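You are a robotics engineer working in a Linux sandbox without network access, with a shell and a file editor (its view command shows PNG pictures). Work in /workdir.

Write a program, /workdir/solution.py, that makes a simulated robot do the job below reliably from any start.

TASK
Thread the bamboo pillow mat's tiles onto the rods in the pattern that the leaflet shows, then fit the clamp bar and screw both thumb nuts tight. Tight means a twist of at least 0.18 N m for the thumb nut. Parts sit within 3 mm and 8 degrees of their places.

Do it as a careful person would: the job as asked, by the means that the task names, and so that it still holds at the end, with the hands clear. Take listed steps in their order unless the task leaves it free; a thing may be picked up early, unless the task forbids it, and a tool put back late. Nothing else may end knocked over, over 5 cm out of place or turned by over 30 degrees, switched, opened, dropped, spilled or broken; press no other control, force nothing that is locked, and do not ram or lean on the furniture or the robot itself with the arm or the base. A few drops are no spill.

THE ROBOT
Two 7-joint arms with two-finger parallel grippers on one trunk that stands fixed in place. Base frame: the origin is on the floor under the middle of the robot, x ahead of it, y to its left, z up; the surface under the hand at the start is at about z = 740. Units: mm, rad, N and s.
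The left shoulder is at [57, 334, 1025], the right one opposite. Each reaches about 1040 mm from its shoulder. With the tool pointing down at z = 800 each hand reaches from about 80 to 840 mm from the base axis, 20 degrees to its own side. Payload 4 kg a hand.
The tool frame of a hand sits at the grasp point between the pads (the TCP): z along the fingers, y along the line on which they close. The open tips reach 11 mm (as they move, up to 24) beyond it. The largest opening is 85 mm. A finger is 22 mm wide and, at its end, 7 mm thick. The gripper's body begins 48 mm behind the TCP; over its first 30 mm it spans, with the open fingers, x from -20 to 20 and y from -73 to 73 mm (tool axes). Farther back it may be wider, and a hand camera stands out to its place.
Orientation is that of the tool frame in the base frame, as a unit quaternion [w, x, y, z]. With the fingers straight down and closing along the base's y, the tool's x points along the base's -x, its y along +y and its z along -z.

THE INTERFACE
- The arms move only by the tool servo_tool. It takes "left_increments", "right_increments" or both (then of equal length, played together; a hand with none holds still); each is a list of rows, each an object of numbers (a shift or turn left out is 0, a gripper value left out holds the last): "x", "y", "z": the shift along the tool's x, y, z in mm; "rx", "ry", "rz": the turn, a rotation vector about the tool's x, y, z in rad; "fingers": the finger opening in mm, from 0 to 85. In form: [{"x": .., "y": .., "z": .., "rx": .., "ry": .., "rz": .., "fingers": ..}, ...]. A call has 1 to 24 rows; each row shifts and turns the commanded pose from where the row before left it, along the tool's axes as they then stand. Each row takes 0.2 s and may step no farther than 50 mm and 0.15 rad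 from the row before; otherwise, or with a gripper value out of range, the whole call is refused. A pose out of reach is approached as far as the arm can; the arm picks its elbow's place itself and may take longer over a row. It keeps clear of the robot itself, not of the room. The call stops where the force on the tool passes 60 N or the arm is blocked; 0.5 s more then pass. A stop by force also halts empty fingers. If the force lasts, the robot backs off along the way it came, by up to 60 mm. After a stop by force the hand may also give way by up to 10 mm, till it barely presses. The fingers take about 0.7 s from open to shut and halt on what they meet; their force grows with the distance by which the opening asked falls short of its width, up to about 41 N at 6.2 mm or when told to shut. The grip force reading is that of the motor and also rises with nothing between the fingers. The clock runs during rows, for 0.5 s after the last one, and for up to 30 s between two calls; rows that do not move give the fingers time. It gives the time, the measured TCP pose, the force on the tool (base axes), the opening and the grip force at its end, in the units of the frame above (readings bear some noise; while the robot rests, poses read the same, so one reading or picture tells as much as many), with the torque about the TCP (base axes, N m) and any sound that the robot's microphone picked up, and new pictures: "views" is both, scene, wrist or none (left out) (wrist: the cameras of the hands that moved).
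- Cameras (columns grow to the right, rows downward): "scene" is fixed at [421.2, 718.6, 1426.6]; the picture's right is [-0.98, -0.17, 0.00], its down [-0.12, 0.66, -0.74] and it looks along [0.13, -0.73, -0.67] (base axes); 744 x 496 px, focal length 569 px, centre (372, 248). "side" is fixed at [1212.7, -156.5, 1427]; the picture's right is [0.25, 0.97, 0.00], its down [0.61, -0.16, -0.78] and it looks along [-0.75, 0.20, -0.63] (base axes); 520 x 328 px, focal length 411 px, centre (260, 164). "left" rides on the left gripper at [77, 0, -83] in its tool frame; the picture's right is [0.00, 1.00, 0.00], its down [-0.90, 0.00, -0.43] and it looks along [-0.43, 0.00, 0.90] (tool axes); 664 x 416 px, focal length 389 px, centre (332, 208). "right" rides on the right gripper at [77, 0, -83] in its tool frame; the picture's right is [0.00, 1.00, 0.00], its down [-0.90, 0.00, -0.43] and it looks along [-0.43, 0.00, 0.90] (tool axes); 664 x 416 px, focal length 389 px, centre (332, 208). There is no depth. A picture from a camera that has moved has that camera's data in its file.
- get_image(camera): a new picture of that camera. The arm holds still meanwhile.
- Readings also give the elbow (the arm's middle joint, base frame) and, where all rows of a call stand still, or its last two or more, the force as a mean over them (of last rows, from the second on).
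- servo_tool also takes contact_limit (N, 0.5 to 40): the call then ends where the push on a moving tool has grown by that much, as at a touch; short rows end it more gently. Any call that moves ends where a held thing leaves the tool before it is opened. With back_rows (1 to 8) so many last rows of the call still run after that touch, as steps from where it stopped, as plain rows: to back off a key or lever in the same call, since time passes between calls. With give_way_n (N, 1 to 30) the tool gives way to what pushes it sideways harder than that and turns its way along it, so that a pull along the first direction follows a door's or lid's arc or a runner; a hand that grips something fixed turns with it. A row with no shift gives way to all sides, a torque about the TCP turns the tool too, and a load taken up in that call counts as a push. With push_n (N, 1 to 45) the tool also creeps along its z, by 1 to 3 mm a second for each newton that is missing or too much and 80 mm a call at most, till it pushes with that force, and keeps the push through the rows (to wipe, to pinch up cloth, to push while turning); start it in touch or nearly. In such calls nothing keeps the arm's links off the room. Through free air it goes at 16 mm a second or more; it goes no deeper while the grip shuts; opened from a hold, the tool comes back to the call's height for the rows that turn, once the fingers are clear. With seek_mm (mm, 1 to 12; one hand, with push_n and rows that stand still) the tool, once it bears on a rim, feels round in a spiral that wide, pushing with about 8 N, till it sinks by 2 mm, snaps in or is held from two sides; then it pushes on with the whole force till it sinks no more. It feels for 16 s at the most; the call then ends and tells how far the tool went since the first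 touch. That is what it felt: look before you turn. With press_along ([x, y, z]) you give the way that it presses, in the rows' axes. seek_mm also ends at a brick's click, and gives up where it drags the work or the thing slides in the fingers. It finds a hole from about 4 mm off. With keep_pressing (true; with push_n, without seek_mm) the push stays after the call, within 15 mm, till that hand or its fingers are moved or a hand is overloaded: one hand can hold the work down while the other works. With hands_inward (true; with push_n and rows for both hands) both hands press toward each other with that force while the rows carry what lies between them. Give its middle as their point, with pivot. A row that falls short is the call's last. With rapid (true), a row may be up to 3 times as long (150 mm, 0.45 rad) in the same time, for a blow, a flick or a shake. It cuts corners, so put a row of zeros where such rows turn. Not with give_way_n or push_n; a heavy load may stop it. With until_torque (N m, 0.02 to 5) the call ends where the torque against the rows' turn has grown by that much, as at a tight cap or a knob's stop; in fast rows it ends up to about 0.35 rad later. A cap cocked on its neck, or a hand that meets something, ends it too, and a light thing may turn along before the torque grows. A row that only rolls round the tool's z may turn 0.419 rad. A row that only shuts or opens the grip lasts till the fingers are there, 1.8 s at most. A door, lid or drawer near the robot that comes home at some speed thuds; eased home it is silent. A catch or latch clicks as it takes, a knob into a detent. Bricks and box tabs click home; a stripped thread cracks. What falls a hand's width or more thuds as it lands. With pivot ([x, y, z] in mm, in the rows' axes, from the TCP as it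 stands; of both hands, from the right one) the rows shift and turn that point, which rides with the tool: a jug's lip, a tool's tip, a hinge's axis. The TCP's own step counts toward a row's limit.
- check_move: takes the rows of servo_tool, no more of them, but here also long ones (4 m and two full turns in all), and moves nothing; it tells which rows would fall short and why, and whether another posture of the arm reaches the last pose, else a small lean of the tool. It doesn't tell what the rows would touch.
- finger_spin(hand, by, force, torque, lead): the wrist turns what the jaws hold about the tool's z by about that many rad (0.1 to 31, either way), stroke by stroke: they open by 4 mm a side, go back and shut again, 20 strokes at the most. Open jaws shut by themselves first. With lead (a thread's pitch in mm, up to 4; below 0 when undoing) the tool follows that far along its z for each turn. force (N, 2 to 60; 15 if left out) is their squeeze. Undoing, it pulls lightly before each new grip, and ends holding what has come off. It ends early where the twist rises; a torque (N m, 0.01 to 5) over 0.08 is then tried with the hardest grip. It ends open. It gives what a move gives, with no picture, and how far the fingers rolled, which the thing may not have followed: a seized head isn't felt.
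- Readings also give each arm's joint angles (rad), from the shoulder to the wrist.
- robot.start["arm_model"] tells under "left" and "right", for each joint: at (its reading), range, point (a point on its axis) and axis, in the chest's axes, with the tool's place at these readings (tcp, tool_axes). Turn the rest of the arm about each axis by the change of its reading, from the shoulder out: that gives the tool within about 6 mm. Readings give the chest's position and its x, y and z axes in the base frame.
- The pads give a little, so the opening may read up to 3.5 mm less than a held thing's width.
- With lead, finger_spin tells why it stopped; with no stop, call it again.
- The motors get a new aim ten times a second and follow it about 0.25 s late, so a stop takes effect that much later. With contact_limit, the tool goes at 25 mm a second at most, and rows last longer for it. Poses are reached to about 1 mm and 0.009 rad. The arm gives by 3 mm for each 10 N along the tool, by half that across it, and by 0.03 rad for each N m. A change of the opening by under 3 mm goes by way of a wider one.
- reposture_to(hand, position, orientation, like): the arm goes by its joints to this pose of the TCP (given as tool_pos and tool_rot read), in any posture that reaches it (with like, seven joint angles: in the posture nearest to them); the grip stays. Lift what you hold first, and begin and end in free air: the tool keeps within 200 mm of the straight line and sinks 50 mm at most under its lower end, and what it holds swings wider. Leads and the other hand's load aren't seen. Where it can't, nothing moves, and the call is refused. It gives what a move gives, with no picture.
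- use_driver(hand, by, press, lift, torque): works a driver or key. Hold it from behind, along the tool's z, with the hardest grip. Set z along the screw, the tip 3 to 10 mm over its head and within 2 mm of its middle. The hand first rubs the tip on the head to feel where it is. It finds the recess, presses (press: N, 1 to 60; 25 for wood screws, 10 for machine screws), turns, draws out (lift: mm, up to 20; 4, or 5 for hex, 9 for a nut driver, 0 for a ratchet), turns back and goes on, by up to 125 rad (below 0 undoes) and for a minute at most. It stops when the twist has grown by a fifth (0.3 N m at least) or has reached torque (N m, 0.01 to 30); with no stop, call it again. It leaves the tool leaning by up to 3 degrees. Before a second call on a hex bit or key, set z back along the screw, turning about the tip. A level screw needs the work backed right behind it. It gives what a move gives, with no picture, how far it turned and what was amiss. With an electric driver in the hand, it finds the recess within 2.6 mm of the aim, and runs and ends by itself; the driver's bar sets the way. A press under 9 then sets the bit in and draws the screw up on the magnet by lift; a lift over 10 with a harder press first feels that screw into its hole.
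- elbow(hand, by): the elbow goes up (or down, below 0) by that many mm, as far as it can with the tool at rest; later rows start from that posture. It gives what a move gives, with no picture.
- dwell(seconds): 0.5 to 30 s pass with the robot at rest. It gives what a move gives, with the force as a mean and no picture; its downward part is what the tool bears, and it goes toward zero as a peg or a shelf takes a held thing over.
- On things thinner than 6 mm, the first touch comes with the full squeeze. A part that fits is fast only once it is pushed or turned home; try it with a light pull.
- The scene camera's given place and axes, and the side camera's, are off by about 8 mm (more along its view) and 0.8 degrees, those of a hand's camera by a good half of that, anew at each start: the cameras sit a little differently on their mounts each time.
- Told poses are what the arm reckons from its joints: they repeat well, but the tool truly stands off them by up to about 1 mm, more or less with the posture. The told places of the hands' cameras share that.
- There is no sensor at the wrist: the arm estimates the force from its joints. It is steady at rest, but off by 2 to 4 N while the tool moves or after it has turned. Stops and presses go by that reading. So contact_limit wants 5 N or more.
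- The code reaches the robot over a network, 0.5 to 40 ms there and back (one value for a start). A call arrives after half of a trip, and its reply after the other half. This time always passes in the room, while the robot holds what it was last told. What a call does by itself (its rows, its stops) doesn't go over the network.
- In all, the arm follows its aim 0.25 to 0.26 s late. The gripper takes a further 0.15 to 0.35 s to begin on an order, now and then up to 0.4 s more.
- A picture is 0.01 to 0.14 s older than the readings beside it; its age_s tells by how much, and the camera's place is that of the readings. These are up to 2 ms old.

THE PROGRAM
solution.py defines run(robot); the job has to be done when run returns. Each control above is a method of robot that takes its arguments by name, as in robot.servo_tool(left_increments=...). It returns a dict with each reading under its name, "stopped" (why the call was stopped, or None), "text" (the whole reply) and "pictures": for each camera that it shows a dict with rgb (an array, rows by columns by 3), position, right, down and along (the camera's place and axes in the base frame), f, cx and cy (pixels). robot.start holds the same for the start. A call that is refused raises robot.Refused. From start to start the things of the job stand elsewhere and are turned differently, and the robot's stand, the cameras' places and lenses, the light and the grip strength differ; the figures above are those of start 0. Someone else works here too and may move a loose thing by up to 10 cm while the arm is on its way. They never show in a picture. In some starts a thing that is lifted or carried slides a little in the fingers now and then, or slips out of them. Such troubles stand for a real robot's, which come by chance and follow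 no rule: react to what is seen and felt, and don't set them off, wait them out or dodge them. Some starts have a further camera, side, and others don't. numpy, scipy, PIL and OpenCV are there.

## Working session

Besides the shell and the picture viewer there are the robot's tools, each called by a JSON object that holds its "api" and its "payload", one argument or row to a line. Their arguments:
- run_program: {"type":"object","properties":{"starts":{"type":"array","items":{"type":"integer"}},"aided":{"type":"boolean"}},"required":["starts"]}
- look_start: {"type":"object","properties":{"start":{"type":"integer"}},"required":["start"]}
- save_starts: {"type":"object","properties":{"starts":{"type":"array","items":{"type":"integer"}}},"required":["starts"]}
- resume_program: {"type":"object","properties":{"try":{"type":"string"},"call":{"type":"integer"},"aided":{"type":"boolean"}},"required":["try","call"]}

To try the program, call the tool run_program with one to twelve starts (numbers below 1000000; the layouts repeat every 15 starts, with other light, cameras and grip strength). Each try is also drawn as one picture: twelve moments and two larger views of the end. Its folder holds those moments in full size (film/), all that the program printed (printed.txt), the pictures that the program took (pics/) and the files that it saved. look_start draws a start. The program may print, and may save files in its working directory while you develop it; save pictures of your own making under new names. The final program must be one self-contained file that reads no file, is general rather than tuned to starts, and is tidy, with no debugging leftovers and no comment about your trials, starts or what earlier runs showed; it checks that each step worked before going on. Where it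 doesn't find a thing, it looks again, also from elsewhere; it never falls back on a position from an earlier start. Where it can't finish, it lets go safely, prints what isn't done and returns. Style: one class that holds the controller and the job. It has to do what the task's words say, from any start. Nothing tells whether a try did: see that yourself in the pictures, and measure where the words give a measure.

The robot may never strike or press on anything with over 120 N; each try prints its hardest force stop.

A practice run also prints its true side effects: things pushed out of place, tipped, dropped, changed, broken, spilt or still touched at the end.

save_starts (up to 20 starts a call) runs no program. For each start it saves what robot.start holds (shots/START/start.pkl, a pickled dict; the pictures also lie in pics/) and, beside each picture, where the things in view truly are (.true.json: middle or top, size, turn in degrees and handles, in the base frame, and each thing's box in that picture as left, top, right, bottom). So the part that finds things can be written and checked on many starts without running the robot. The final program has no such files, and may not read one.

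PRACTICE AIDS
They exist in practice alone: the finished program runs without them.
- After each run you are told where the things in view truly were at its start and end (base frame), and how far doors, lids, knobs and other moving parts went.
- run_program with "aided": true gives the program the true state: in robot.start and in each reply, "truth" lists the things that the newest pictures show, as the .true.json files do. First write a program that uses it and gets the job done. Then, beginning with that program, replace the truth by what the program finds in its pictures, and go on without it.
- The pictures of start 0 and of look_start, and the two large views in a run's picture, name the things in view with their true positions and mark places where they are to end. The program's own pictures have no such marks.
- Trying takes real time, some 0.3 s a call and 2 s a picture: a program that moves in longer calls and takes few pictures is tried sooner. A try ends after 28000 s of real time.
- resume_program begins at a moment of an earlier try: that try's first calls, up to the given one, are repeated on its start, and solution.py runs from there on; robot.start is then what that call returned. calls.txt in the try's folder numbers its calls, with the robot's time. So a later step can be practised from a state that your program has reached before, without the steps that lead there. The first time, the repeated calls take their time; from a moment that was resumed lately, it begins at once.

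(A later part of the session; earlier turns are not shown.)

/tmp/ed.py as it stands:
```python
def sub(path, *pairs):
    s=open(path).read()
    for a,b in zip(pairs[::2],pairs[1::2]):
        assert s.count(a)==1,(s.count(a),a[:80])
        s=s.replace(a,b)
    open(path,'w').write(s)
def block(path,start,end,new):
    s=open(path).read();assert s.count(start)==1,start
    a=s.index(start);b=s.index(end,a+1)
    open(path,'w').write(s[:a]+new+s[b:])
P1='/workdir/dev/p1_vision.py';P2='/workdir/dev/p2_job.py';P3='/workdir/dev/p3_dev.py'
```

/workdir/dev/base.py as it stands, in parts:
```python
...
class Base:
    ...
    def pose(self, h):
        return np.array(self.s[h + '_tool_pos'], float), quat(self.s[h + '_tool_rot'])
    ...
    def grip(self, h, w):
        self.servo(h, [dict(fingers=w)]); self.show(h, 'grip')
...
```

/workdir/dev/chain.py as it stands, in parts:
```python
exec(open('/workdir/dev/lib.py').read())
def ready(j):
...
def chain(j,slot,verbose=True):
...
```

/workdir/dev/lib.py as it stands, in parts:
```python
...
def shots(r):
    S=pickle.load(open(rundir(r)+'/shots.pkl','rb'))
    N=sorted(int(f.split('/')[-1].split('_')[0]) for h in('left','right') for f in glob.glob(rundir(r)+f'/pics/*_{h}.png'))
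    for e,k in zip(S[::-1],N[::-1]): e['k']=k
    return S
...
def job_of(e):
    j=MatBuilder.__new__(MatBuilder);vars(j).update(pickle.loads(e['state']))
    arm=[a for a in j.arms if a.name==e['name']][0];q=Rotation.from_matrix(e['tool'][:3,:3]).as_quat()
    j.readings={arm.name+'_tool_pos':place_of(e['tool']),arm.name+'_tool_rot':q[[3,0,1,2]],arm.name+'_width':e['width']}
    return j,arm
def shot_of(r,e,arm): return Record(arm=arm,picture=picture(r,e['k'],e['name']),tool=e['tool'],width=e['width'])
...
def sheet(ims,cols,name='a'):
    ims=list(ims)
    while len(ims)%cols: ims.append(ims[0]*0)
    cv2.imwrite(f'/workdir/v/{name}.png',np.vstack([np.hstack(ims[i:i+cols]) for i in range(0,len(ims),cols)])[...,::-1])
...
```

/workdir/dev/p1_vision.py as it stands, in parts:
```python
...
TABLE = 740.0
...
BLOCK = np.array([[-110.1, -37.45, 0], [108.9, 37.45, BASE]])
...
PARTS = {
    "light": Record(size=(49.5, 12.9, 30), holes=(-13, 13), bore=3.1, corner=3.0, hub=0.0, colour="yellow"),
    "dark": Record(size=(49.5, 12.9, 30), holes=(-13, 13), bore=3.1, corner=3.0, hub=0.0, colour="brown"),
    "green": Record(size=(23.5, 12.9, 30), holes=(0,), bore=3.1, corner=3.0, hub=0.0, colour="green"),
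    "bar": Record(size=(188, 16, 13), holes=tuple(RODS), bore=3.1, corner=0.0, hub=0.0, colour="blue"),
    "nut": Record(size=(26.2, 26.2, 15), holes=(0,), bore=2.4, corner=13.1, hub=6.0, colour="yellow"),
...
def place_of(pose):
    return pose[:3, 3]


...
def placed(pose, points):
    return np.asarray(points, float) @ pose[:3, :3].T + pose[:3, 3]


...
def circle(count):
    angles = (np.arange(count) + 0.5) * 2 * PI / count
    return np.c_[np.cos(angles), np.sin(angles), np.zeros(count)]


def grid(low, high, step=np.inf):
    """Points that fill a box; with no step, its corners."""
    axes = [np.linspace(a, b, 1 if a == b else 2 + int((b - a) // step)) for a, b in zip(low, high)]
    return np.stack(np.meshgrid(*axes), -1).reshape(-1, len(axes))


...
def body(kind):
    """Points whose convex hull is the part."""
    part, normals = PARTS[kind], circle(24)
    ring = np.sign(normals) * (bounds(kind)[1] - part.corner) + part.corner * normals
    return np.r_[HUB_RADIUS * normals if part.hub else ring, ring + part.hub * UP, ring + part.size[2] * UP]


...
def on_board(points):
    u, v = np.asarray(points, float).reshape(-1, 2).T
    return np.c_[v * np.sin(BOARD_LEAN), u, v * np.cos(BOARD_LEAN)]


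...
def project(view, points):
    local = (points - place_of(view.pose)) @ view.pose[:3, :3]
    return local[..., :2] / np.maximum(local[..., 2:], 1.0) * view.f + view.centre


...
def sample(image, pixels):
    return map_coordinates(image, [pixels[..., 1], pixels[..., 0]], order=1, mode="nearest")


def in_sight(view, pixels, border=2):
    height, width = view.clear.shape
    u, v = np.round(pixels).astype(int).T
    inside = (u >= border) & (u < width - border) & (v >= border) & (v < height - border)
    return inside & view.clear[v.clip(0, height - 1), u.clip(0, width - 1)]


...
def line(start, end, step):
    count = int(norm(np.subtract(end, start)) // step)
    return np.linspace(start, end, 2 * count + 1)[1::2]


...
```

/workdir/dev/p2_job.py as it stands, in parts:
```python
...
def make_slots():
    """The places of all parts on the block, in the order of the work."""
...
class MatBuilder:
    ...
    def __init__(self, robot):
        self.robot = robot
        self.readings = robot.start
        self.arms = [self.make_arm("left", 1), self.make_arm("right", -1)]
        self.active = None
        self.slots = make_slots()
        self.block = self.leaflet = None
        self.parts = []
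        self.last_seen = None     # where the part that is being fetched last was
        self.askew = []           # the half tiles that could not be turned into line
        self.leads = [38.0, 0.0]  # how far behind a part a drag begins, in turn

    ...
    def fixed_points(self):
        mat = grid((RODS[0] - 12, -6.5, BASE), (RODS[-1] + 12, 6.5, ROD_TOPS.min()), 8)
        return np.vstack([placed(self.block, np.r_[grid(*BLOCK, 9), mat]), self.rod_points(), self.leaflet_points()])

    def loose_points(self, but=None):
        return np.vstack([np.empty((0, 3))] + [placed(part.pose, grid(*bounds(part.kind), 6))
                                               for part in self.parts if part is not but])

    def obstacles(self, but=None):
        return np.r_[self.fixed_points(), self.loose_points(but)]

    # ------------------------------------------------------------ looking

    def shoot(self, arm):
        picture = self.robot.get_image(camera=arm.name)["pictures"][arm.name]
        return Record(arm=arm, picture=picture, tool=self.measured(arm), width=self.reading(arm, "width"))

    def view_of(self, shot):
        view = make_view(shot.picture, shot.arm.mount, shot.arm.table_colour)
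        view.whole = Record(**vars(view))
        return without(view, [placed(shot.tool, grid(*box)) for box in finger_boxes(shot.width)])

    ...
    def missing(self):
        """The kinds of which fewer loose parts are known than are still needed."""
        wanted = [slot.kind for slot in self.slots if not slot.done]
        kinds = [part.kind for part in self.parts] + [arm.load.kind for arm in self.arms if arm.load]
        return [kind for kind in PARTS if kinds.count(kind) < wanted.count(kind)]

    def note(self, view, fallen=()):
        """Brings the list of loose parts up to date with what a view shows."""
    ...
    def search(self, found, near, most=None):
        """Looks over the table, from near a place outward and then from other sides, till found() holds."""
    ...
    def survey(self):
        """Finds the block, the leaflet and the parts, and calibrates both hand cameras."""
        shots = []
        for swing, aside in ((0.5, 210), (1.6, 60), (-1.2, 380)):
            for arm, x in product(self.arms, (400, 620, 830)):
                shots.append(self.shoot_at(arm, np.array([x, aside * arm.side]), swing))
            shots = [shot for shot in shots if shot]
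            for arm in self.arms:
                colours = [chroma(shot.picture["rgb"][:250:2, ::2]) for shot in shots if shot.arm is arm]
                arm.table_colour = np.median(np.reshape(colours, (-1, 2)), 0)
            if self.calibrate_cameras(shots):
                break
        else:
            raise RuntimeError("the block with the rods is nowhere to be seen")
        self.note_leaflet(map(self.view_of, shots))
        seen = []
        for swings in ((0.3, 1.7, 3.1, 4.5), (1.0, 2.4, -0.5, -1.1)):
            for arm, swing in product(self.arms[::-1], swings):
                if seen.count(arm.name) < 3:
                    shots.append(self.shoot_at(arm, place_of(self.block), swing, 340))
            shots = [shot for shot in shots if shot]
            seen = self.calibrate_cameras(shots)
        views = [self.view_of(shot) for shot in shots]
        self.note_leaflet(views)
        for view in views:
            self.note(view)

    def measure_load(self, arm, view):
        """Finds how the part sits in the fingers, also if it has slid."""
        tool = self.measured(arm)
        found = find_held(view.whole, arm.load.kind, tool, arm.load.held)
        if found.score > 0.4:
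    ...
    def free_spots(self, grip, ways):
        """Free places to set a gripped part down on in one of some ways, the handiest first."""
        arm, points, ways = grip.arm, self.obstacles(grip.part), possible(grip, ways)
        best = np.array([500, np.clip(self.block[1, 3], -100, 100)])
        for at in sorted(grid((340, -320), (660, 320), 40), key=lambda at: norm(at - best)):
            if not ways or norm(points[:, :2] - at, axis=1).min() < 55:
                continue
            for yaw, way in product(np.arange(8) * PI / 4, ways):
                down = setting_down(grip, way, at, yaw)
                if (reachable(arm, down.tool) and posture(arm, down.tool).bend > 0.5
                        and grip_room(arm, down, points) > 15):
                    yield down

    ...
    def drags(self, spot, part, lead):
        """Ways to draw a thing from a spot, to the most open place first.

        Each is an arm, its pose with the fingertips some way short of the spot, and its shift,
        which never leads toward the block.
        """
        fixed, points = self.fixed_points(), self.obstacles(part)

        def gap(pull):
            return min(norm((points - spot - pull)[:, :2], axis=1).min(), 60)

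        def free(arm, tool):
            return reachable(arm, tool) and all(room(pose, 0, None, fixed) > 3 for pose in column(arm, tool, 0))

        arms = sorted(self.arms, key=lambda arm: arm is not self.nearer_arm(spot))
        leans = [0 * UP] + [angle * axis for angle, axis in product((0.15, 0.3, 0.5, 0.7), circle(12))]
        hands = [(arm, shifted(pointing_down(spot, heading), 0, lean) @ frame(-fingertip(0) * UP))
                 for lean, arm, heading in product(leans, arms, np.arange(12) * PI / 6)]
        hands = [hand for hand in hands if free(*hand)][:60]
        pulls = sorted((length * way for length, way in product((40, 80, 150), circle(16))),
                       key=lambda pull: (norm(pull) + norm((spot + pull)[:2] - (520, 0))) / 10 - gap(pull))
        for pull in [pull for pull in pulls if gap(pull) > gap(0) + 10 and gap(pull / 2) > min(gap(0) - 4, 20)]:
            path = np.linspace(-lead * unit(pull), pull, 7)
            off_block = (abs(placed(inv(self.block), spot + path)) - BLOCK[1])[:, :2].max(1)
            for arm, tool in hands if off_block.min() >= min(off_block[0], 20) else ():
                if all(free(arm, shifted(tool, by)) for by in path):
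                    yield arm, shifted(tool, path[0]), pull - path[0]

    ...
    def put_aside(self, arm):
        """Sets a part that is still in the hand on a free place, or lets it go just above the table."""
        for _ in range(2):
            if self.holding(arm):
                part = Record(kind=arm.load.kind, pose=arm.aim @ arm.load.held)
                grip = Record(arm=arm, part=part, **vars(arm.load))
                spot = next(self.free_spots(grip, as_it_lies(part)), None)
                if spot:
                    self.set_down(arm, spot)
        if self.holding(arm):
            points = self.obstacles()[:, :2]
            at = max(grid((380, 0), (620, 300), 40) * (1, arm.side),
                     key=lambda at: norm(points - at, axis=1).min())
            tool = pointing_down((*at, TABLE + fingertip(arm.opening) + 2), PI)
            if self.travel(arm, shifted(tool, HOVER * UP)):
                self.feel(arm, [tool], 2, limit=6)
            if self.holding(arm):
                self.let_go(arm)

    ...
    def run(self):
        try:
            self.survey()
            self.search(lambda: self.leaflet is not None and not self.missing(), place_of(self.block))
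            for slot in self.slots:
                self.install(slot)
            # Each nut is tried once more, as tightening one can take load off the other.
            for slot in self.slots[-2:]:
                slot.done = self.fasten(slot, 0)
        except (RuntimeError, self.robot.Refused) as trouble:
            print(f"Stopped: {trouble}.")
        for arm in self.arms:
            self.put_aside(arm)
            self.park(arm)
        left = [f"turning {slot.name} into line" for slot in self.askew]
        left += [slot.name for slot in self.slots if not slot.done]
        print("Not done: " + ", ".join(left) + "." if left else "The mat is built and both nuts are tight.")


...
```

```bash
cd /workdir; for s in 151 153 158 159 162 171; do echo "=== $s"; grep -v "^\[[0-9]*\] parts\|calib" runs/022_start$s/log.txt | cut -c1-170 | grep -E "DROP|LINED|FAILED|plan|search|pick|END|set_down|STOPPED|drag|block <" | sed -E 's/part=\{kind=//; s/ width=[0-9.]+ opening=[0-9.]+//' | cut -c1-150 | head -34; done
```

```text
=== 151
[32] block <540.9 -38.1 740.0 y-87.6> leaflet <766.7 -40.6 740.0 y-2.8>
[32]   search f [540.9 -38.1 740. ] -> True 
[32]   plan -> {bar pose=<667.7 -80.6 740.0 y-89.6> score=1.93 misses=0} tool=<670.8 -68.0 767.0 y-103.9> tilt=0.80 skew=-0.25 arm=L spo
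[46]   set_down L {bar pose=<375.6 56.5 740.0 y45.0> score=1.50 misses=0} pose=<375.6 56.5 740.0 y45.0> tool=<366.4 47.3 767.0 y45.1> sk
[46]   search f [367.1  48.4 768. ] 10 -> True 
[46]   plan -> {bar pose=<375.6 56.5 740.0 y45.0> score=1.50 misses=0} tool=<375.6 56.5 766.9 y-135.0> tilt=0 skew=0 arm=L cost=0.10 spo
[57]   DROP x -> <624.4 207.1 800.0 y-135.0>
[61]   search f [552.3 228.1 836.1] 10 -> True 
[61]   plan -> None 
[65]    STOPPED row 4 (left hand): the force on the tool changed by as much as was asked
[75]   search f [620.3 218.8 791. ] 4 -> True 
[75]   drag [541.8 234.4 748.1] {kind=bar pose=<537.6 239.3 747.9 y41.1> score=1.89 misses=0} -> True cpu 4
[75]   plan -> {bar pose=<612.9 224.2 747.9 y56.2> score=1.62 misses=0} tool=<618.3 220.6 774.5 y41.8> tilt=0 skew=-0.25 arm=L spot={par
[88]   set_down L {bar pose=<411.1 94.1 740.0 y0.0> score=1.50 misses=0} pose=<411.1 91.9 745.6 y0.0> tool=<411.1 106.3 768.8 y0.0> skew
[88]   search f [411.5 106.9 769.2] 10 -> True 
[88]   plan -> {bar pose=<411.1 94.1 740.0 y0.0> score=1.50 misses=0} tool=<411.1 94.1 766.9 y-0.0> tilt=0 skew=0 arm=L cost=0.09 spot=N
[96]   LINED x -> True [ 0.6 -0.2 27.1]
[101]    STOPPED row 7 (left hand): the force on the tool changed by as much as was asked
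[103]   set_down L {bar pose=<375.6 56.5 740.0 y0.0> score=1.50 misses=0} pose=<375.6 56.5 740.0 y0.0> tool=<374.9 56.2 767.1 y-0.0> ske
[103]   plan -> {bar pose=<375.6 56.5 740.0 y0.0> score=1.50 misses=0} tool=<375.6 56.5 766.9 y-0.0> tilt=0 skew=0 arm=L cost=0.09 spot=
[116]   DROP x -> <340.0 -320.0 800.0 y90.0>
[125]   search f [ 331.1 -285.2  953.2] 10 -> True 
[125]   plan -> {bar pose=<450.2 -272.3 740.4 y94.9> score=1.73 misses=0} tool=<450.2 -272.2 767.4 y94.9> tilt=0 skew=0 arm=R cost=0.10 
[132]   LINED x -> True [ 0.1  0.4 26.9]
[139]   set_down R {bar pose=<375.6 56.5 740.0 y0.0> score=1.50 misses=0} pose=<375.6 56.5 740.0 y0.0> tool=<375.5 56.9 766.9 y-0.1> ske
[139]   plan -> {bar pose=<375.6 56.5 740.0 y0.0> score=1.50 misses=0} tool=<375.6 56.5 766.9 y-0.0> tilt=0 skew=0 arm=R cost=0.24 spot=
[149]   DROP x -> <411.1 207.1 800.0 y-90.0>
[153]   search f [391.5 207.5 817.9] 10 -> True 
[153]   plan -> {bar pose=<436.9 206.2 740.0 y-89.1> score=1.90 misses=0} tool=<436.9 206.2 767.0 y-89.1> tilt=0 skew=0 arm=L cost=0.08 
[160]   LINED x -> True [-0.4  0.  27.1]
[165]    STOPPED row 6 (left hand): the force on the tool changed by as much as was asked
[167]   set_down L {bar pose=<375.6 56.5 740.0 y0.0> score=1.50 misses=0} pose=<375.6 56.5 740.0 y0.0> tool=<376.0 56.5 767.1 y0.1> skew
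[169] END ['tile 4 of row 1', 'tile 1 of row 1', 'tile 2 of row 1', 'tile 3 of row 1', 'tile 1 of row 2', 'tile 2 of row 2', 'tile 3 of row 2', 'tile 
=== 153
[32] block <590.3 -61.9 740.0 y-171.3> leaflet <851.7 30.9 740.0 y-0.5>
[43]   search f [590.3 -61.9 740. ] -> True 
[43]   plan -> {bar pose=<763.4 -20.0 740.2 y97.0> score=1.86 misses=0} tool=<762.7 -13.8 768.6 y-83.0> tilt=0.50 skew=0 arm=L cost=1.54
[52]   DROP x -> <375.6 -18.8 800.0 y-45.0>
[55]   search f [364.7 -38.5 818.7] 10 -> True 
[55]   plan -> {bar pose=<396.9 6.2 739.9 y141.6> score=1.96 misses=0} tool=<397.0 6.2 766.8 y-38.4> tilt=0 skew=0 arm=L cost=0.21 spot=
[62]   LINED x -> True [ 0.4 -0.1 27.7]
[69]   set_down L {bar pose=<411.1 -56.5 740.0 y45.0> score=1.50 misses=0} pose=<411.1 -56.5 740.0 y45.0> tool=<411.2 -56.1 767.7 y-135.0>
[69]   plan -> {bar pose=<411.1 -56.5 740.0 y45.0> score=1.50 misses=0} tool=<411.1 -56.5 766.9 y45.0> tilt=0 skew=0 arm=R cost=0.28 spo
[79]   DROP x -> <375.6 -56.5 800.0 y-135.0>
[82]   search f [362.3 -42.5 818. ] 10 -> True 
[82]   plan -> {bar pose=<357.9 -36.8 747.9 y43.1> score=1.67 misses=0} tool=<362.3 -41.5 774.8 y43.1> tilt=0 skew=0 arm=R spot={part={k
[94]   set_down R {bar pose=<411.1 -56.5 740.0 y45.0> score=1.50 misses=0} pose=<412.7 -58.1 745.6 y45.0> tool=<402.6 -47.9 769.2 y44.9>
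[94]   search f [403.3 -47.8 769.6] 10 -> True 
[94]   plan -> {bar pose=<411.1 -56.5 740.0 y45.0> score=1.50 misses=0} tool=<411.1 -56.5 766.9 y45.0> tilt=0 skew=0 arm=R cost=0.03 spo
[102]   LINED x -> True [-0.7 -0.7 26.5]
[107]    STOPPED row 6 (right hand): the force on the tool changed by as much as was asked
[109]   set_down R {bar pose=<411.1 -56.5 740.0 y45.0> score=1.50 misses=0} pose=<411.1 -56.5 740.0 y45.0> tool=<412.1 -56.5 766.5 y45.0>
[109]   plan -> {bar pose=<411.1 -56.5 740.0 y45.0> score=1.50 misses=0} tool=<411.1 -56.5 766.9 y45.0> tilt=0 skew=0 arm=R cost=0.03 sp
[119]   DROP x -> <375.6 -18.8 800.0 y180.0>
[124]   search f [374.9 -38.8 817.5] 10 -> True 
[124]   plan -> {bar pose=<375.9 18.7 740.3 y179.8> score=1.90 misses=0} tool=<375.9 18.7 767.4 y-0.2> tilt=0 skew=0 arm=R cost=0.12 spo
[132]   LINED x -> True [ 0.5 -0.3 27. ]
[137]    STOPPED row 6 (right hand): the force on the tool changed by as much as was asked
[139]   set_down R {bar pose=<411.1 -56.5 740.0 y45.0> score=1.50 misses=0} pose=<411.1 -56.5 740.0 y45.0> tool=<411.3 -55.8 767.0 y-134.9>
[141] END ['tile 4 of row 1', 'tile 1 of row 1', 'tile 2 of row 1', 'tile 3 of row 1', 'tile 1 of row 2', 'tile 2 of row 2', 'tile 3 of row 2', 'tile 
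=== 158
[32] block <581.3 17.2 740.0 y-87.2> leaflet <759.4 17.0 740.0 y-1.4>
[32]   search f [581.3  17.2 740. ] -> True 
[32]   plan -> {bar pose=<622.2 -315.4 740.0 y97.6> score=1.82 misses=0} tool=<622.2 -315.4 766.9 y97.6> tilt=0 skew=0 arm=R cost=0.37 s
[42]   DROP x -> <411.1 -131.8 800.0 y90.0>
[45]   search f [ 431.  -131.7  817.5] 10 -> True 
[45]   plan -> {bar pose=<353.2 -130.3 740.3 y90.3> score=1.90 misses=0} tool=<353.2 -130.3 767.3 y76.0> tilt=0 skew=-0.25 arm=R cost=1.
[51]    STOPPED row 8 (right hand): the held thing left the tool
[51]   LINED x -> False None
[54]   search f [ 353.2 -131.2  917.7] 10 -> True 
[54]   plan -> {bar pose=<349.2 -126.8 740.0 y-100.3> score=1.89 misses=0} tool=<349.2 -126.8 767.0 y79.7> tilt=0 skew=0 arm=R cost=0.06
[61]   LINED x -> True [-0.3  0.7 26.6]
[66]    STOPPED row 7 (right hand): the force on the tool changed by as much as was asked
[68]   set_down R {bar pose=<446.7 -56.5 740.0 y45.0> score=1.50 misses=0} pose=<446.7 -56.5 740.0 y45.0> tool=<446.9 -57.2 766.6 y-134.9>
[68]   plan -> {bar pose=<446.7 -56.5 740.0 y45.0> score=1.50 misses=0} tool=<446.7 -56.5 766.9 y45.0> tilt=0 skew=0 arm=R cost=0.05 spo
[78]   DROP x -> <446.7 -94.1 800.0 y0.0>
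[82]   search f [ 446.5 -113.9  817.5] 10 -> True 
[82]   plan -> None cpu 4
[86]    STOPPED row 5 (right hand): the force on the tool changed by as much as was asked
[90]   search f [470.1 -55.7 791. ] 4 -> True 
[90]   drag [447.9 -22.5 746.6] {kind=bar pose=<447.9 -22.5 740.1 y-176.4> score=1.87 misses=0} -> True cpu 5
[90]   plan -> {bar pose=<451.7 -36.8 740.0 y-171.4> score=1.90 misses=0} tool=<451.7 -36.9 767.0 y8.6> tilt=0 skew=0 arm=R cost=0.08 sp
[98]   LINED x -> True [-0.6  0.6 26.4]
[103]    STOPPED row 6 (right hand): the force on the tool changed by as much as was asked
[105]   set_down R {bar pose=<446.7 -56.5 740.0 y0.0> score=1.50 misses=0} pose=<446.7 -56.5 740.0 y0.0> tool=<446.1 -57.2 766.4 y-180.0>
[105]   plan -> {bar pose=<446.7 -56.5 740.0 y0.0> score=1.50 misses=0} tool=<446.7 -56.5 766.9 y-0.0> tilt=0 skew=0 arm=R cost=0.09 spo
[116]   DROP x -> <411.1 -94.1 800.0 y-135.0>
[119]   search f [397.5 -80.7 818.6] 10 -> True 
[119]   plan -> {bar pose=<437.4 -119.7 748.0 y45.3> score=1.58 misses=0} tool=<442.0 -124.3 774.5 y45.3> tilt=0 skew=0 arm=R spot={part
[132]   set_down R {bar pose=<446.7 -56.5 740.0 y180.0> score=1.50 misses=0} pose=<446.7 -54.2 745.6 y180.0> tool=<446.7 -68.7 768.8 y180.0>
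[132]   search f [446.5 -68.4 768.9] 10 -> True 
[132]   plan -> {bar pose=<446.7 -56.5 740.0 y180.0> score=1.50 misses=0} tool=<446.7 -56.5 766.9 y0.0> tilt=0 skew=0 arm=R cost=0.09 sp
[141]   LINED x -> True [-0.8  0.5 27. ]
[146]    STOPPED row 6 (right hand): the force on the tool changed by as much as was asked
[148]   set_down R {bar pose=<446.7 -56.5 740.0 y0.0> score=1.50 misses=0} pose=<446.7 -56.5 740.0 y0.0> tool=<445.7 -56.9 766.9 y179.9>
=== 159
[32] block <643.4 7.1 740.0 y-92.9> leaflet <876.5 30.9 740.0 y1.4>
[95]   search f [643.4   7.1 740. ] -> True cpu 7
[95]   plan -> {bar pose=<718.7 -38.8 740.2 y-95.3> score=1.89 misses=0} tool=<719.7 -44.9 768.8 y99.0> tilt=0.50 skew=0.25 arm=R cost=3
[106]   DROP x -> <340.0 -18.8 800.0 y-45.0>
[138]   search f [329.5 -37.9 818.9] 10 -> False 
[151]   plan -> None 
[165]   plan -> None 
[168]   plan -> None 
[170]   plan -> None 
[172]   plan -> None 
[175]   plan -> None 
[177]   plan -> None 
[180]   plan -> None 
[182]   plan -> None 
[184]   plan -> None 
[186]   plan -> None 
[189]   plan -> None 
[191]   plan -> None 
[193]   plan -> None 
[195]   plan -> None 
[198]   plan -> None 
[200]   plan -> None 
[203]   plan -> None 
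[205]   plan -> None 
[208]   plan -> None 
[210]   plan -> None 
[213]   plan -> None 
[215]   plan -> None 
[218]   plan -> None 
[220]   plan -> None 
[223]   plan -> None 
[225]   plan -> None 
[227]   plan -> None 
[230]   plan -> None 
=== 162
[32] block <681.3 36.6 740.0 y-91.2> leaflet <924.0 67.6 740.0 y-0.5>
[32]   search f [681.3  36.6 740. ] -> True 
[32]   plan -> {bar pose=<794.7 35.2 740.0 y-80.3> score=1.93 misses=0} tool=<792.1 40.9 768.7 y-66.0> tilt=0.50 skew=0.25 arm=L cost=2.
[41]   DROP x -> <411.1 56.5 800.0 y180.0>
[65]   search f [402.8  50.  828.5] 10 -> False 
[78]   plan -> None 
[92]   plan -> None 
[95]   plan -> None 
[98]   plan -> None 
[101]   plan -> None 
[104]   plan -> None 
[107]   plan -> None 
[109]   plan -> None 
[111]   plan -> None 
[114]   plan -> None 
[117]   plan -> None 
[120]   plan -> None 
[123]   plan -> None 
[126]   plan -> None 
[129]   plan -> None 
[132]   plan -> None 
[135]   plan -> None 
[138]   plan -> None 
[141]   plan -> None 
[144]   plan -> None 
[146]   plan -> None 
[149]   plan -> None 
[151]   plan -> None 
[154]   plan -> None 
[157]   plan -> None 
[160]   plan -> None 
[163]   plan -> None 
[165]   plan -> None 
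[168]   plan -> None 
=== 171
[32] block <726.6 104.5 740.0 y162.9> leaflet <877.7 61.1 740.0 y1.4>
[32]   search f [726.6 104.5 740. ] -> True 
[32]   plan -> {bar pose=<446.4 109.9 740.0 y142.2> score=1.93 misses=0} tool=<447.0 109.3 768.1 y142.2> tilt=0.20 skew=0 arm=L cost=1.0
[42]   DROP x -> <446.7 94.1 800.0 y135.0>
[47]   search f [432.2  79.5 819.5] 10 -> True 
[47]   plan -> {bar pose=<455.0 101.4 740.1 y132.2> score=1.91 misses=0} tool=<455.6 100.8 768.2 y132.2> tilt=0.20 skew=0 arm=L cost=1.0
[56]   LINED x -> True [-4.9 -0.1 30.7]
[63]   set_down L {bar pose=<482.2 94.1 740.0 y45.0> score=1.50 misses=0} pose=<482.2 94.1 740.0 y45.0> tool=<480.9 92.6 771.0 y44.9> sk
[63]   plan -> {bar pose=<482.2 94.1 740.0 y45.0> score=1.50 misses=0} tool=<482.8 94.7 768.1 y-135.0> tilt=0.20 skew=0 arm=L cost=0.50 
[74]   DROP x -> <517.8 56.5 800.0 y180.0>
[78]   search f [516.9  76.8 817.5] 10 -> True 
[78]   plan -> {bar pose=<519.5 26.3 740.1 y-176.3> score=1.87 misses=0} tool=<518.7 26.2 768.1 y3.7> tilt=0.20 skew=0 arm=L cost=0.47 s
[86]   LINED x -> True [-4.9  0.1 27.7]
[93]   set_down L {bar pose=<482.2 94.1 740.0 y0.0> score=1.50 misses=0} pose=<482.2 94.1 740.0 y0.0> tool=<482.9 94.1 768.1 y180.0> ske
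[93]   plan -> {bar pose=<482.2 94.1 740.0 y0.0> score=1.50 misses=0} tool=<481.4 94.1 768.1 y-0.0> tilt=0.20 skew=0 arm=L cost=0.47 spo
[103]   DROP x -> <482.2 56.5 800.0 y0.0>
[107]   search f [481.9  36.  818.5] 10 -> True 
[107]   plan -> {bar pose=<482.1 53.3 748.1 y5.4> score=1.94 misses=0} tool=<482.7 46.8 774.6 y5.4> tilt=0 skew=0 arm=L spot={part={kind
[121]   set_down L {bar pose=<482.2 94.1 740.0 y135.0> score=1.50 misses=0} pose=<483.8 95.7 745.6 y135.0> tool=<473.5 85.5 768.8 y135.0>
[121]   search f [473.8  85.6 769. ] 10 -> True 
[121]   plan -> {bar pose=<482.2 94.1 740.0 y135.0> score=1.50 misses=0} tool=<481.6 94.7 768.1 y-45.0> tilt=0.20 skew=0 arm=L cost=0.41
[130]   LINED x -> True [-5.1 -0.2 29.8]
[138]   set_down L {bar pose=<482.2 94.1 740.0 y0.0> score=1.50 misses=0} pose=<482.2 94.1 740.0 y0.0> tool=<483.0 94.4 770.2 y-180.0> s
[139] END ['tile 4 of row 1', 'tile 1 of row 1', 'tile 2 of row 1', 'tile 3 of row 1', 'tile 1 of row 2', 'tile 2 of row 2', 'tile 3 of row 2', 'tile 
```

```bash
cd /workdir; ls runs/022_start162/film | head -20; ls runs/022_start162/pics | head -50 | tr '\n' ' '; sed -n 1,14p runs/022_start162/log.txt | cut -c1-200
```

```text
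00_0s.png
01_24s.png
02_71s.png
03_104s.png
04_132s.png
05_173s.png
06_244s.png
07_308s.png
08_384s.png
09_481s.png
10_668s.png
11_752s.png
000_left.json 000_left.png 000_right.json 000_right.png 000_scene.json 000_scene.png 000_side.json 000_side.png 003_left.json 003_left.png 006_left.json 006_left.png 008_left.json 008_left.png 012_right.json 012_right.png 014_right.json 014_right.png 017_right.json 017_right.png 019_right.json 019_right.png 022_right.json 022_right.png 024_right.json 024_right.png 027_right.json 027_right.png 032_left.json 032_left.png 035_left.json 035_left.png 037_left.json 037_left.png 040_left.json 040_left.png 045_left.json 045_left.png 057_left.json 057_left.png 059_left.json 059_left.png 061_left.json 061_left.png 065_right.json 065_right.png 067_right.json 067_right.png 071_left.json 071_left.png [0] start 162
[14] calib 6 lrr [ 3.   3.4 -7.2][4.  0.2 0.6] [-2.7 -3.3 -3.5][-5.7 -4.2 -3. ]
[32] calib 14 lrrrrrrllll [ 4.7  5.8 -5.3][ 3.5 -2.6  0.4] [-0.6 -2.7 -2.2][-8.8 -4.5 -2.5]
[32] calib 14 lrrrrrrllll [ 4.7  5.8 -5.3][ 3.5 -2.6  0.4] [-0.6 -2.7 -2.2][-8.8 -4.5 -2.5]
[32] block <681.3 36.6 740.0 y-91.2> leaflet <924.0 67.6 740.0 y-0.5>
[32] parts 19 bar<794.7 35.2 740.0 y-80.3>1.9 dark<562.4 68.8 739.9 y73.0>1.9 dark<763.0 328.4 739.9 y-64.9>1.9 dark<448.1 295.9 739.9 y161.7>1.8 dark<502.9 -259.5 739.9 y134.1>1.8 dark<581.2 -23.0 73
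[32]   search f [681.3  36.6 740. ] -> True 
[32] == install bar:the clamp bar t 49.1 real 88
[32]   plan -> {part={kind=bar pose=<794.7 35.2 740.0 y-80.3> score=1.93 misses=0} tool=<792.1 40.9 768.7 y-66.0> tilt=0.50 skew=0.25 width=16 opening=38.00 arm=L cost=2.62 spot=None} 
[40]    extra servo_tool {'left hand out of reach, approached as far as the arm can': 'row 6 (row 6: joint 6 at its end (1 is at the shoulder); short by 23.0 mm and 0.017 rad)'}
[40]    off left False <402.8 50.0 828.4 y-158.2> [-14.5  15.1   9.5] [-10.6 -14.   -4.1] [0.881, 1.285, 0.333, 0.745, -0.066, 2.049, 2.285]
[40]    touch <402.8 50.0 828.4 y-158.2> goal <417.3 34.9 818.9 y-157.6> F [1.0, -1.0, -0.4] w 16.1
[40]   go L <417.3 34.9 818.9 y-157.6> None -> False 
[41]    extra servo_tool {'heard': 'thud'}
```

View /workdir/runs/022_start162/film.png

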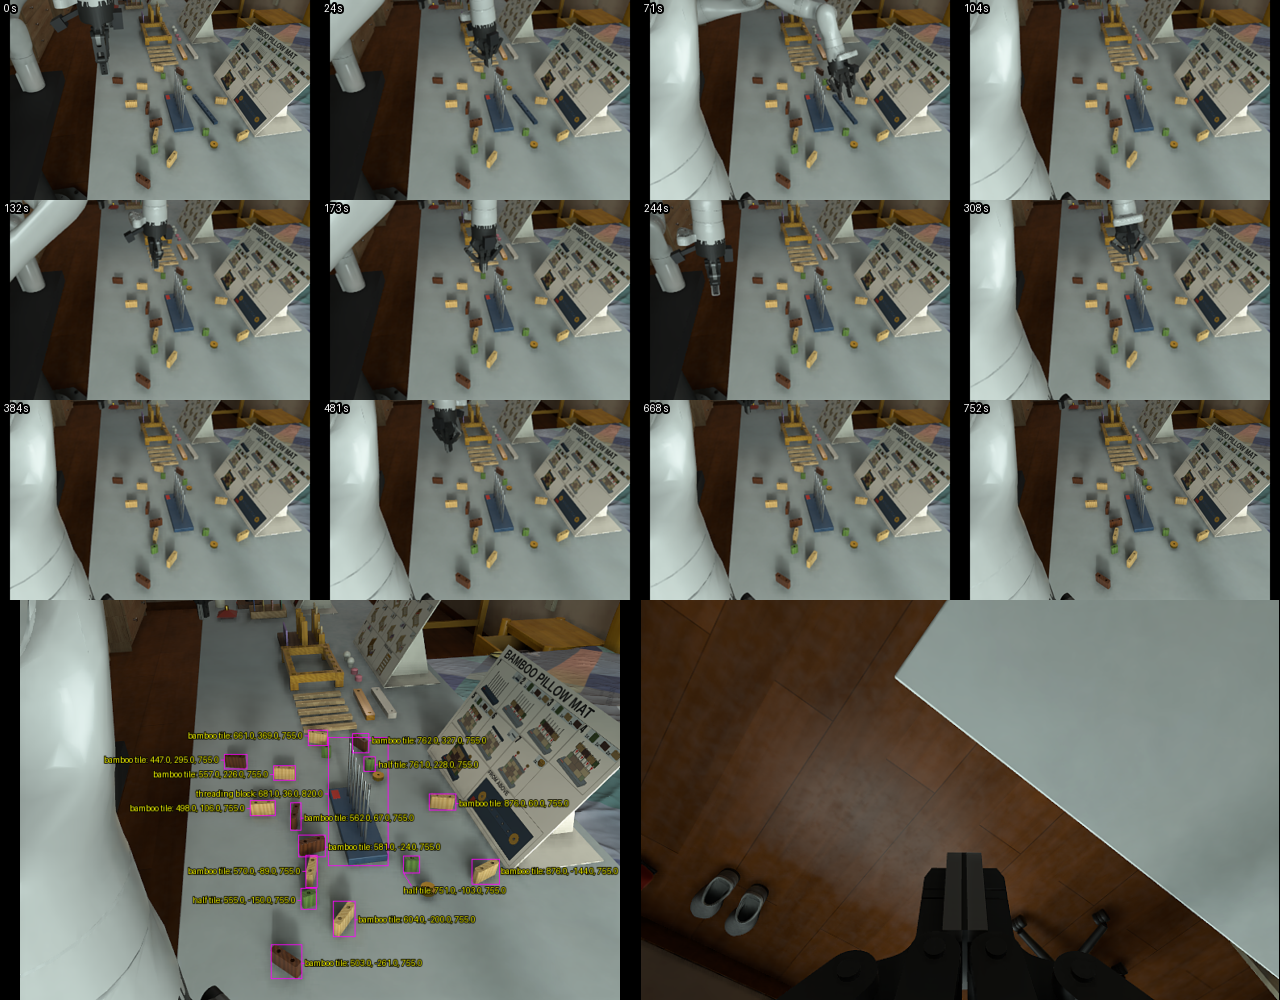

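```bash
cd /workdir; cat > /tmp/v12.py <<'EOF'
exec(open('/workdir/dev/lib.py').read())
runs={}
for d in sorted(glob.glob('/workdir/runs/0[12]*_start*')):
    import os
    if os.path.exists(d+'/shots.pkl') and int(d.split('/')[-1][:3])>=15: runs[int(d.split('start')[-1])%15]=d
ims=[]
for L in range(15):
    R=runs[L];S=shots(R)
    e=[e for e in S if e['tag']=='pick'][0];j,_=job_of(e)
    V=[j.view_of(shot_of(R,x,[a for a in j.arms if a.name==x['name']][0])) for x in S if x['n']<e['n']]
    xs,ys=np.meshgrid(np.arange(1000,100,-4.),np.arange(640,-640,-4.),indexing='ij')
    P=np.c_[xs.ravel(),ys.ravel(),np.full(xs.size,TABLE)]
    stack=[]
    for v in V:
        px=project(v,P);ok=in_sight(v,px)&(((P-place_of(v.pose))@v.pose[:3,2])>50)
        c=np.stack([sample(v.rgb[...,k],px) for k in range(3)],-1);c[~ok]=np.nan;stack.append(c)
    import warnings;warnings.simplefilter('ignore')
    im=np.nan_to_num(np.nanmedian(stack,0),nan=255).reshape(*xs.shape,3).astype(np.uint8).copy()
    for x in (300,340,400): cv2.line(im,(0,(1000-x)//4),(25,(1000-x)//4),(255,0,0));cv2.line(im,(295,(1000-x)//4),(320,(1000-x)//4),(255,0,0))
    cv2.rectangle(im,(80,85),(240,165),(0,255,255))
    cv2.putText(im,str(L),(3,14),0,.5,(255,0,0),2);ims.append(im)
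    print(L,R.split('/')[-1],len(V),'nearest part',round(min(placed(p.pose,body(p.kind))[:,0].min() for p in j.parts)),'y',round(min(p.pose[1,3] for p in j.parts)),round(max(p.pose[1,3] for p in j.parts)))
sheet(ims,4)
EOF
python3 /tmp/v12.py
```

```text
0 020_start30 14 nearest part 283 y -282 333
1 022_start151 14 nearest part 311 y -386 295
2 020_start32 14 nearest part 430 y -428 223
3 022_start153 18 nearest part 455 y -370 308
4 021_start154 14 nearest part 277 y -268 402
5 020_start35 16 nearest part 301 y -318 308
6 022_start171 14 nearest part 367 y -298 388
7 019_start112 14 nearest part 350 y -271 419
8 022_start158 14 nearest part 332 y -405 338
9 022_start159 36 nearest part 404 y -354 334
10 019_start115 14 nearest part 288 y -341 293
11 021_start161 14 nearest part 374 y -244 428
12 022_start162 14 nearest part 423 y -260 371
13 019_start118 14 nearest part 329 y -469 193
14 021_start179 14 nearest part 413 y -488 224
```

View /workdir/v/a.png

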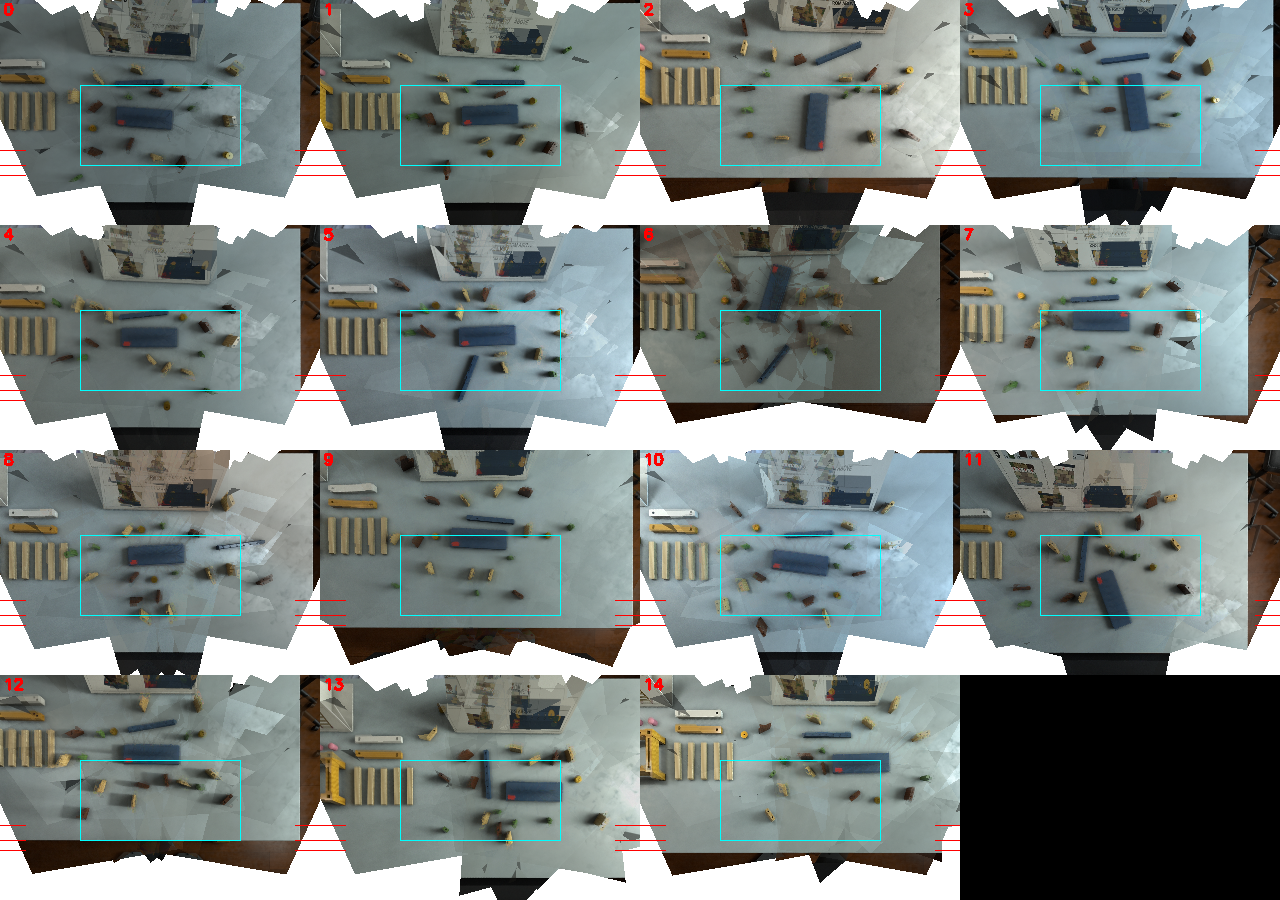

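```bash
cd /workdir; cat > /tmp/e3.py <<'EOF'
exec(open('/tmp/ed.py').read())
sub(P2,
'''        self.last_seen = None     # where''','''        self.area = None          # the stretch of the table over which the job's things lay at first
        self.last_seen = None     # where''',
'''    def obstacles(self, but=None):
        return np.r_[self.fixed_points(), self.loose_points(but)]
''','''    def obstacles(self, but=None):
        return np.r_[self.fixed_points(), self.loose_points(but)]

    def outside(self, point):
        """How far a point lies outside the job's area, beyond which the table may end."""
        return np.max([self.area[0] - point[:2], point[:2] - self.area[1]])

    def spots(self, kind):
        """Places for a part within the job's area, the handiest first."""
        best = np.array([500, np.clip(self.block[1, 3], -100, 100)])
        inside = [at for at in grid(*self.area, 40) if self.outside(at) < 26 - PARTS[kind].size[0] / 2]
        return sorted(inside, key=lambda at: norm(at - best))[:150]
''',
'''        best = np.array([500, np.clip(self.block[1, 3], -100, 100)])
        for at in sorted(grid((340, -320), (660, 320), 40), key=lambda at: norm(at - best)):
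''','''        for at in self.spots(grip.part.kind):
''',
'''            at = max(grid((380, 0), (620, 300), 40) * (1, arm.side),
                     key=lambda at: norm(points - at, axis=1).min())
''','''            at = max(self.spots(arm.load.kind)[:40], key=lambda at: norm(points - at, axis=1).min())
''',
'''        pulls = sorted((length * way for length, way in product((40, 80, 150), circle(16))),
                       key=lambda pull: (norm(pull) + norm((spot + pull)[:2] - (520, 0))) / 10 - gap(pull))
''','''        pulls = [length * way for length, way in product((40, 80, 150), circle(16))
                 if self.outside(spot + length * way) < max(self.outside(spot), 20)]
        pulls.sort(key=lambda pull: (norm(pull) + norm((spot + pull)[:2] - (520, 0))) / 10 - gap(pull))
''',
'''        for view in views:
            self.note(view)

    def measure_load''','''        for view in views:
            self.note(view)
        self.search(lambda: self.leaflet is not None and not self.missing(), place_of(self.block))
        points = np.r_[self.loose_points(), placed(self.block, grid(*BLOCK))][:, :2]
        self.area = np.array([points.min(0), points.max(0)])

    def measure_load''',
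'''            self.survey()
            self.search(lambda: self.leaflet is not None and not self.missing(), place_of(self.block))
''','''            self.survey()
''')
EOF
python3 /tmp/e3.py; cat dev/chain.py; grep -n "search" runs/022_start159/log.txt | head -2; sed -n 1,7p runs/022_start159/log.txt | cut -c1-900
```

```text
exec(open('/workdir/dev/lib.py').read())
def ready(j):
    j.readings={}
    return j
def chain(j,slot,verbose=True):
    out=[]
    for _ in range(6):
        t=time.time();p=j.plan(slot)
        if p is None: out.append('NONE %.0fs'%(time.time()-t));return False,out
        out.append('%s t%.2f s%.2f w%.0f room%.1f'%(p.arm.name[0],p.tilt,p.skew,p.width,grip_room(p.arm,p,j.obstacles(p.part)))+(' ->%s up%s put%.2f'%(place_of(p.spot.pose)[:2].round(),p.spot.part.pose[2,:3].round(),np.arccos(-p.spot.tool[2,2])) if p.spot else '')+' %.0fs'%(time.time()-t))
        j.parts=[q for q in j.parts if q is not p.part];j.active=p.arm
        if not p.spot: return True,out
        j.parts.append(p.spot.part)
    return False,out
if __name__=='__main__':
  for R in('014_start102','014_start103','014_start114'):
    j,arm=job_of(shots(R)[-1]);slot=[s for s in j.slots if not s.done][0]
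    if R.endswith('103'): j.parts[0].pose=standing(place_of(j.parts[0].pose),0)@upside_down('nut')
    print(R,slot.name,[(p.kind,place_of(p.pose).round(),p.pose[2,:3].round()) for p in j.parts if p.kind==slot.kind])
    print(chain(j,slot))
7:[95]   search f [643.4   7.1 740. ] -> True cpu 7
20:[138]   search f [329.5 -37.9 818.9] 10 -> False 
[0] start 159
[14] calib 6 llrr [0.4 0.7 8.1][5.5 5.7 2.8] [-1.1 -0.3 -4.3][-1.3  2.5  0.2]
[32] calib 14 llrrrrrrllll [-2.1  4.9 10.6][2.5 5.5 3.1] [-1.2  4.4 -3.2][-3.2 -0.4  1.1]
[32] calib 14 llrrrrrrllll [-2.1  4.9 10.6][2.5 5.5 3.1] [-1.2  4.4 -3.2][-3.2 -0.4  1.1]
[32] block <643.4 7.1 740.0 y-92.9> leaflet <876.5 30.9 740.0 y1.4>
[32] parts 18 bar<719.9 -38.2 739.9 y84.8>1.9 dark<824.2 -172.6 739.9 y70.8>1.8 dark<634.4 242.9 739.9 y-30.1>1.9 dark<422.8 -147.5 739.9 y54.7>1.9 dark<792.2 187.5 739.9 y-106.0>1.9 green<430.8 14.9 740.0 y20.8>1.8 green<458.7 334.4 740.0 y61.1>2.0 green<569.0 -116.1 740.0 y84.1>1.9 green<688.8 -354.5 740.0 y28.0>1.9 light<529.6 196.5 740.1 y16.2>2.0 light<506.5 38.4 740.0 y-17.5>1.9 light<832.8 -69.5 740.0 y-38.4>1.8 light<502.2 -40.4 740.0 y-14.6>1.9 light<674.5 -181.4 740.0 y176.8>1.9 light<795.3 59.3 739.9 y38.8>1.9 light<644.5 334.3 739.9 y-30.9>1.7 nut<654.3 174.4 740.0 y3.6>1.9 nut<657.0 -264.8 740.0 y1.8>1.9
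[95]   search f [643.4   7.1 740. ] -> True cpu 7
```

```bash
cd /workdir; cat > /tmp/v13.py <<'EOF'
__name__='x'
exec(open('/workdir/dev/chain.py').read())
import os
runs={}
for d in sorted(glob.glob('/workdir/runs/0[12]*_start*')):
    if os.path.exists(d+'/shots.pkl') and int(d.split('/')[-1][:3])>=15: runs[int(d.split('start')[-1])%15]=d
for L in map(int,sys.argv[1:]):
    R=runs[L];S=shots(R)
    e=[e for e in S if e['tag']=='pick'][0];j,_=job_of(e);j.slots=make_slots()
    for p in j.parts: p.misses=0
    pts=np.r_[j.loose_points(), placed(j.block, grid(*BLOCK))][:, :2];j.area=np.array([pts.min(0),pts.max(0)])
    res=[]
    for slot in j.slots:
        ok,out=chain(j,slot);slot.done=True
        if not ok or len(out)>1: res.append((slot.kind,ok,[o.split('->')[-1].split(' up')[0] for o in out[:-1]]))
    print(L,j.area.round().tolist(),len(j.spots('bar')),len(j.spots('light')),res,flush=True)
EOF
(python3 /tmp/v13.py 0 1 2 3 4 5 6 7 > /tmp/o1.txt 2>&1 &  python3 /tmp/v13.py 8 9 10 11 12 13 14 > /tmp/o2.txt 2>&1; wait); cat /tmp/o1.txt /tmp/o2.txt
```

```text
0 [[281.0, -306.0], [733.0, 340.0]] 126 150 []
1 [[311.0, -396.0], [806.0, 320.0]] 150 150 []
2 [[401.0, -441.0], [907.0, 236.0]] 140 150 []
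3 [[454.0, -384.0], [893.0, 320.0]] 120 150 []
4 [[275.0, -293.0], [861.0, 413.0]] 150 150 []
5 [[301.0, -343.0], [765.0, 333.0]] 126 150 []
6 [[367.0, -312.0], [857.0, 399.0]] 150 150 []
7 [[349.0, -283.0], [786.0, 429.0]] 120 150 []
8 [[330.0, -430.0], [805.0, 349.0]] 150 150 [('green', True, ['[449. -41.]'])]
9 [[403.0, -365.0], [948.0, 352.0]] 150 150 [('dark', True, ['[481.  -7.]'])]
10 [[286.0, -365.0], [789.0, 304.0]] 140 150 []
11 [[288.0, -266.0], [813.0, 441.0]] 150 150 []
12 [[423.0, -282.0], [903.0, 389.0]] 140 150 [('green', True, ['[496.  34.]'])]
13 [[328.0, -487.0], [873.0, 214.0]] 150 150 []
14 [[412.0, -502.0], [897.0, 237.0]] 150 150 [('dark', True, ['[ 487. -113.]']), ('nut', True, ['[ 487. -113.]'])]
```

```bash
cd /workdir; python3 - <<'EOF'
import cv2,glob,numpy as np
exec(open('/workdir/dev/lib.py').read())
ims=[]
for R in ('022_start151','022_start153','022_start171','022_start162'):
    S=shots(R);e=[e for e in S if e['tag']=='pick'][0];j,_=job_of(e)
    V=[j.view_of(shot_of(R,x,[a for a in j.arms if a.name==x['name']][0])) for x in S if x['n']<e['n']]
    vs,us=np.meshgrid(np.arange(304,0,-.7),np.arange(211,-211,-.7),indexing='ij')
    P=placed(j.leaflet,on_board(np.c_[us.ravel(),vs.ravel()]))
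    best=max(V,key=lambda v:in_sight(v,project(v,P[::50])).mean())
    px=project(best,P);c=np.stack([sample(best.rgb[...,k],px) for k in range(3)],-1);c[~in_sight(best,px)]=255
    ims.append(c.reshape(*us.shape,3).astype(np.uint8))
sheet(ims,2)
EOF
```

```text
(no output)
```

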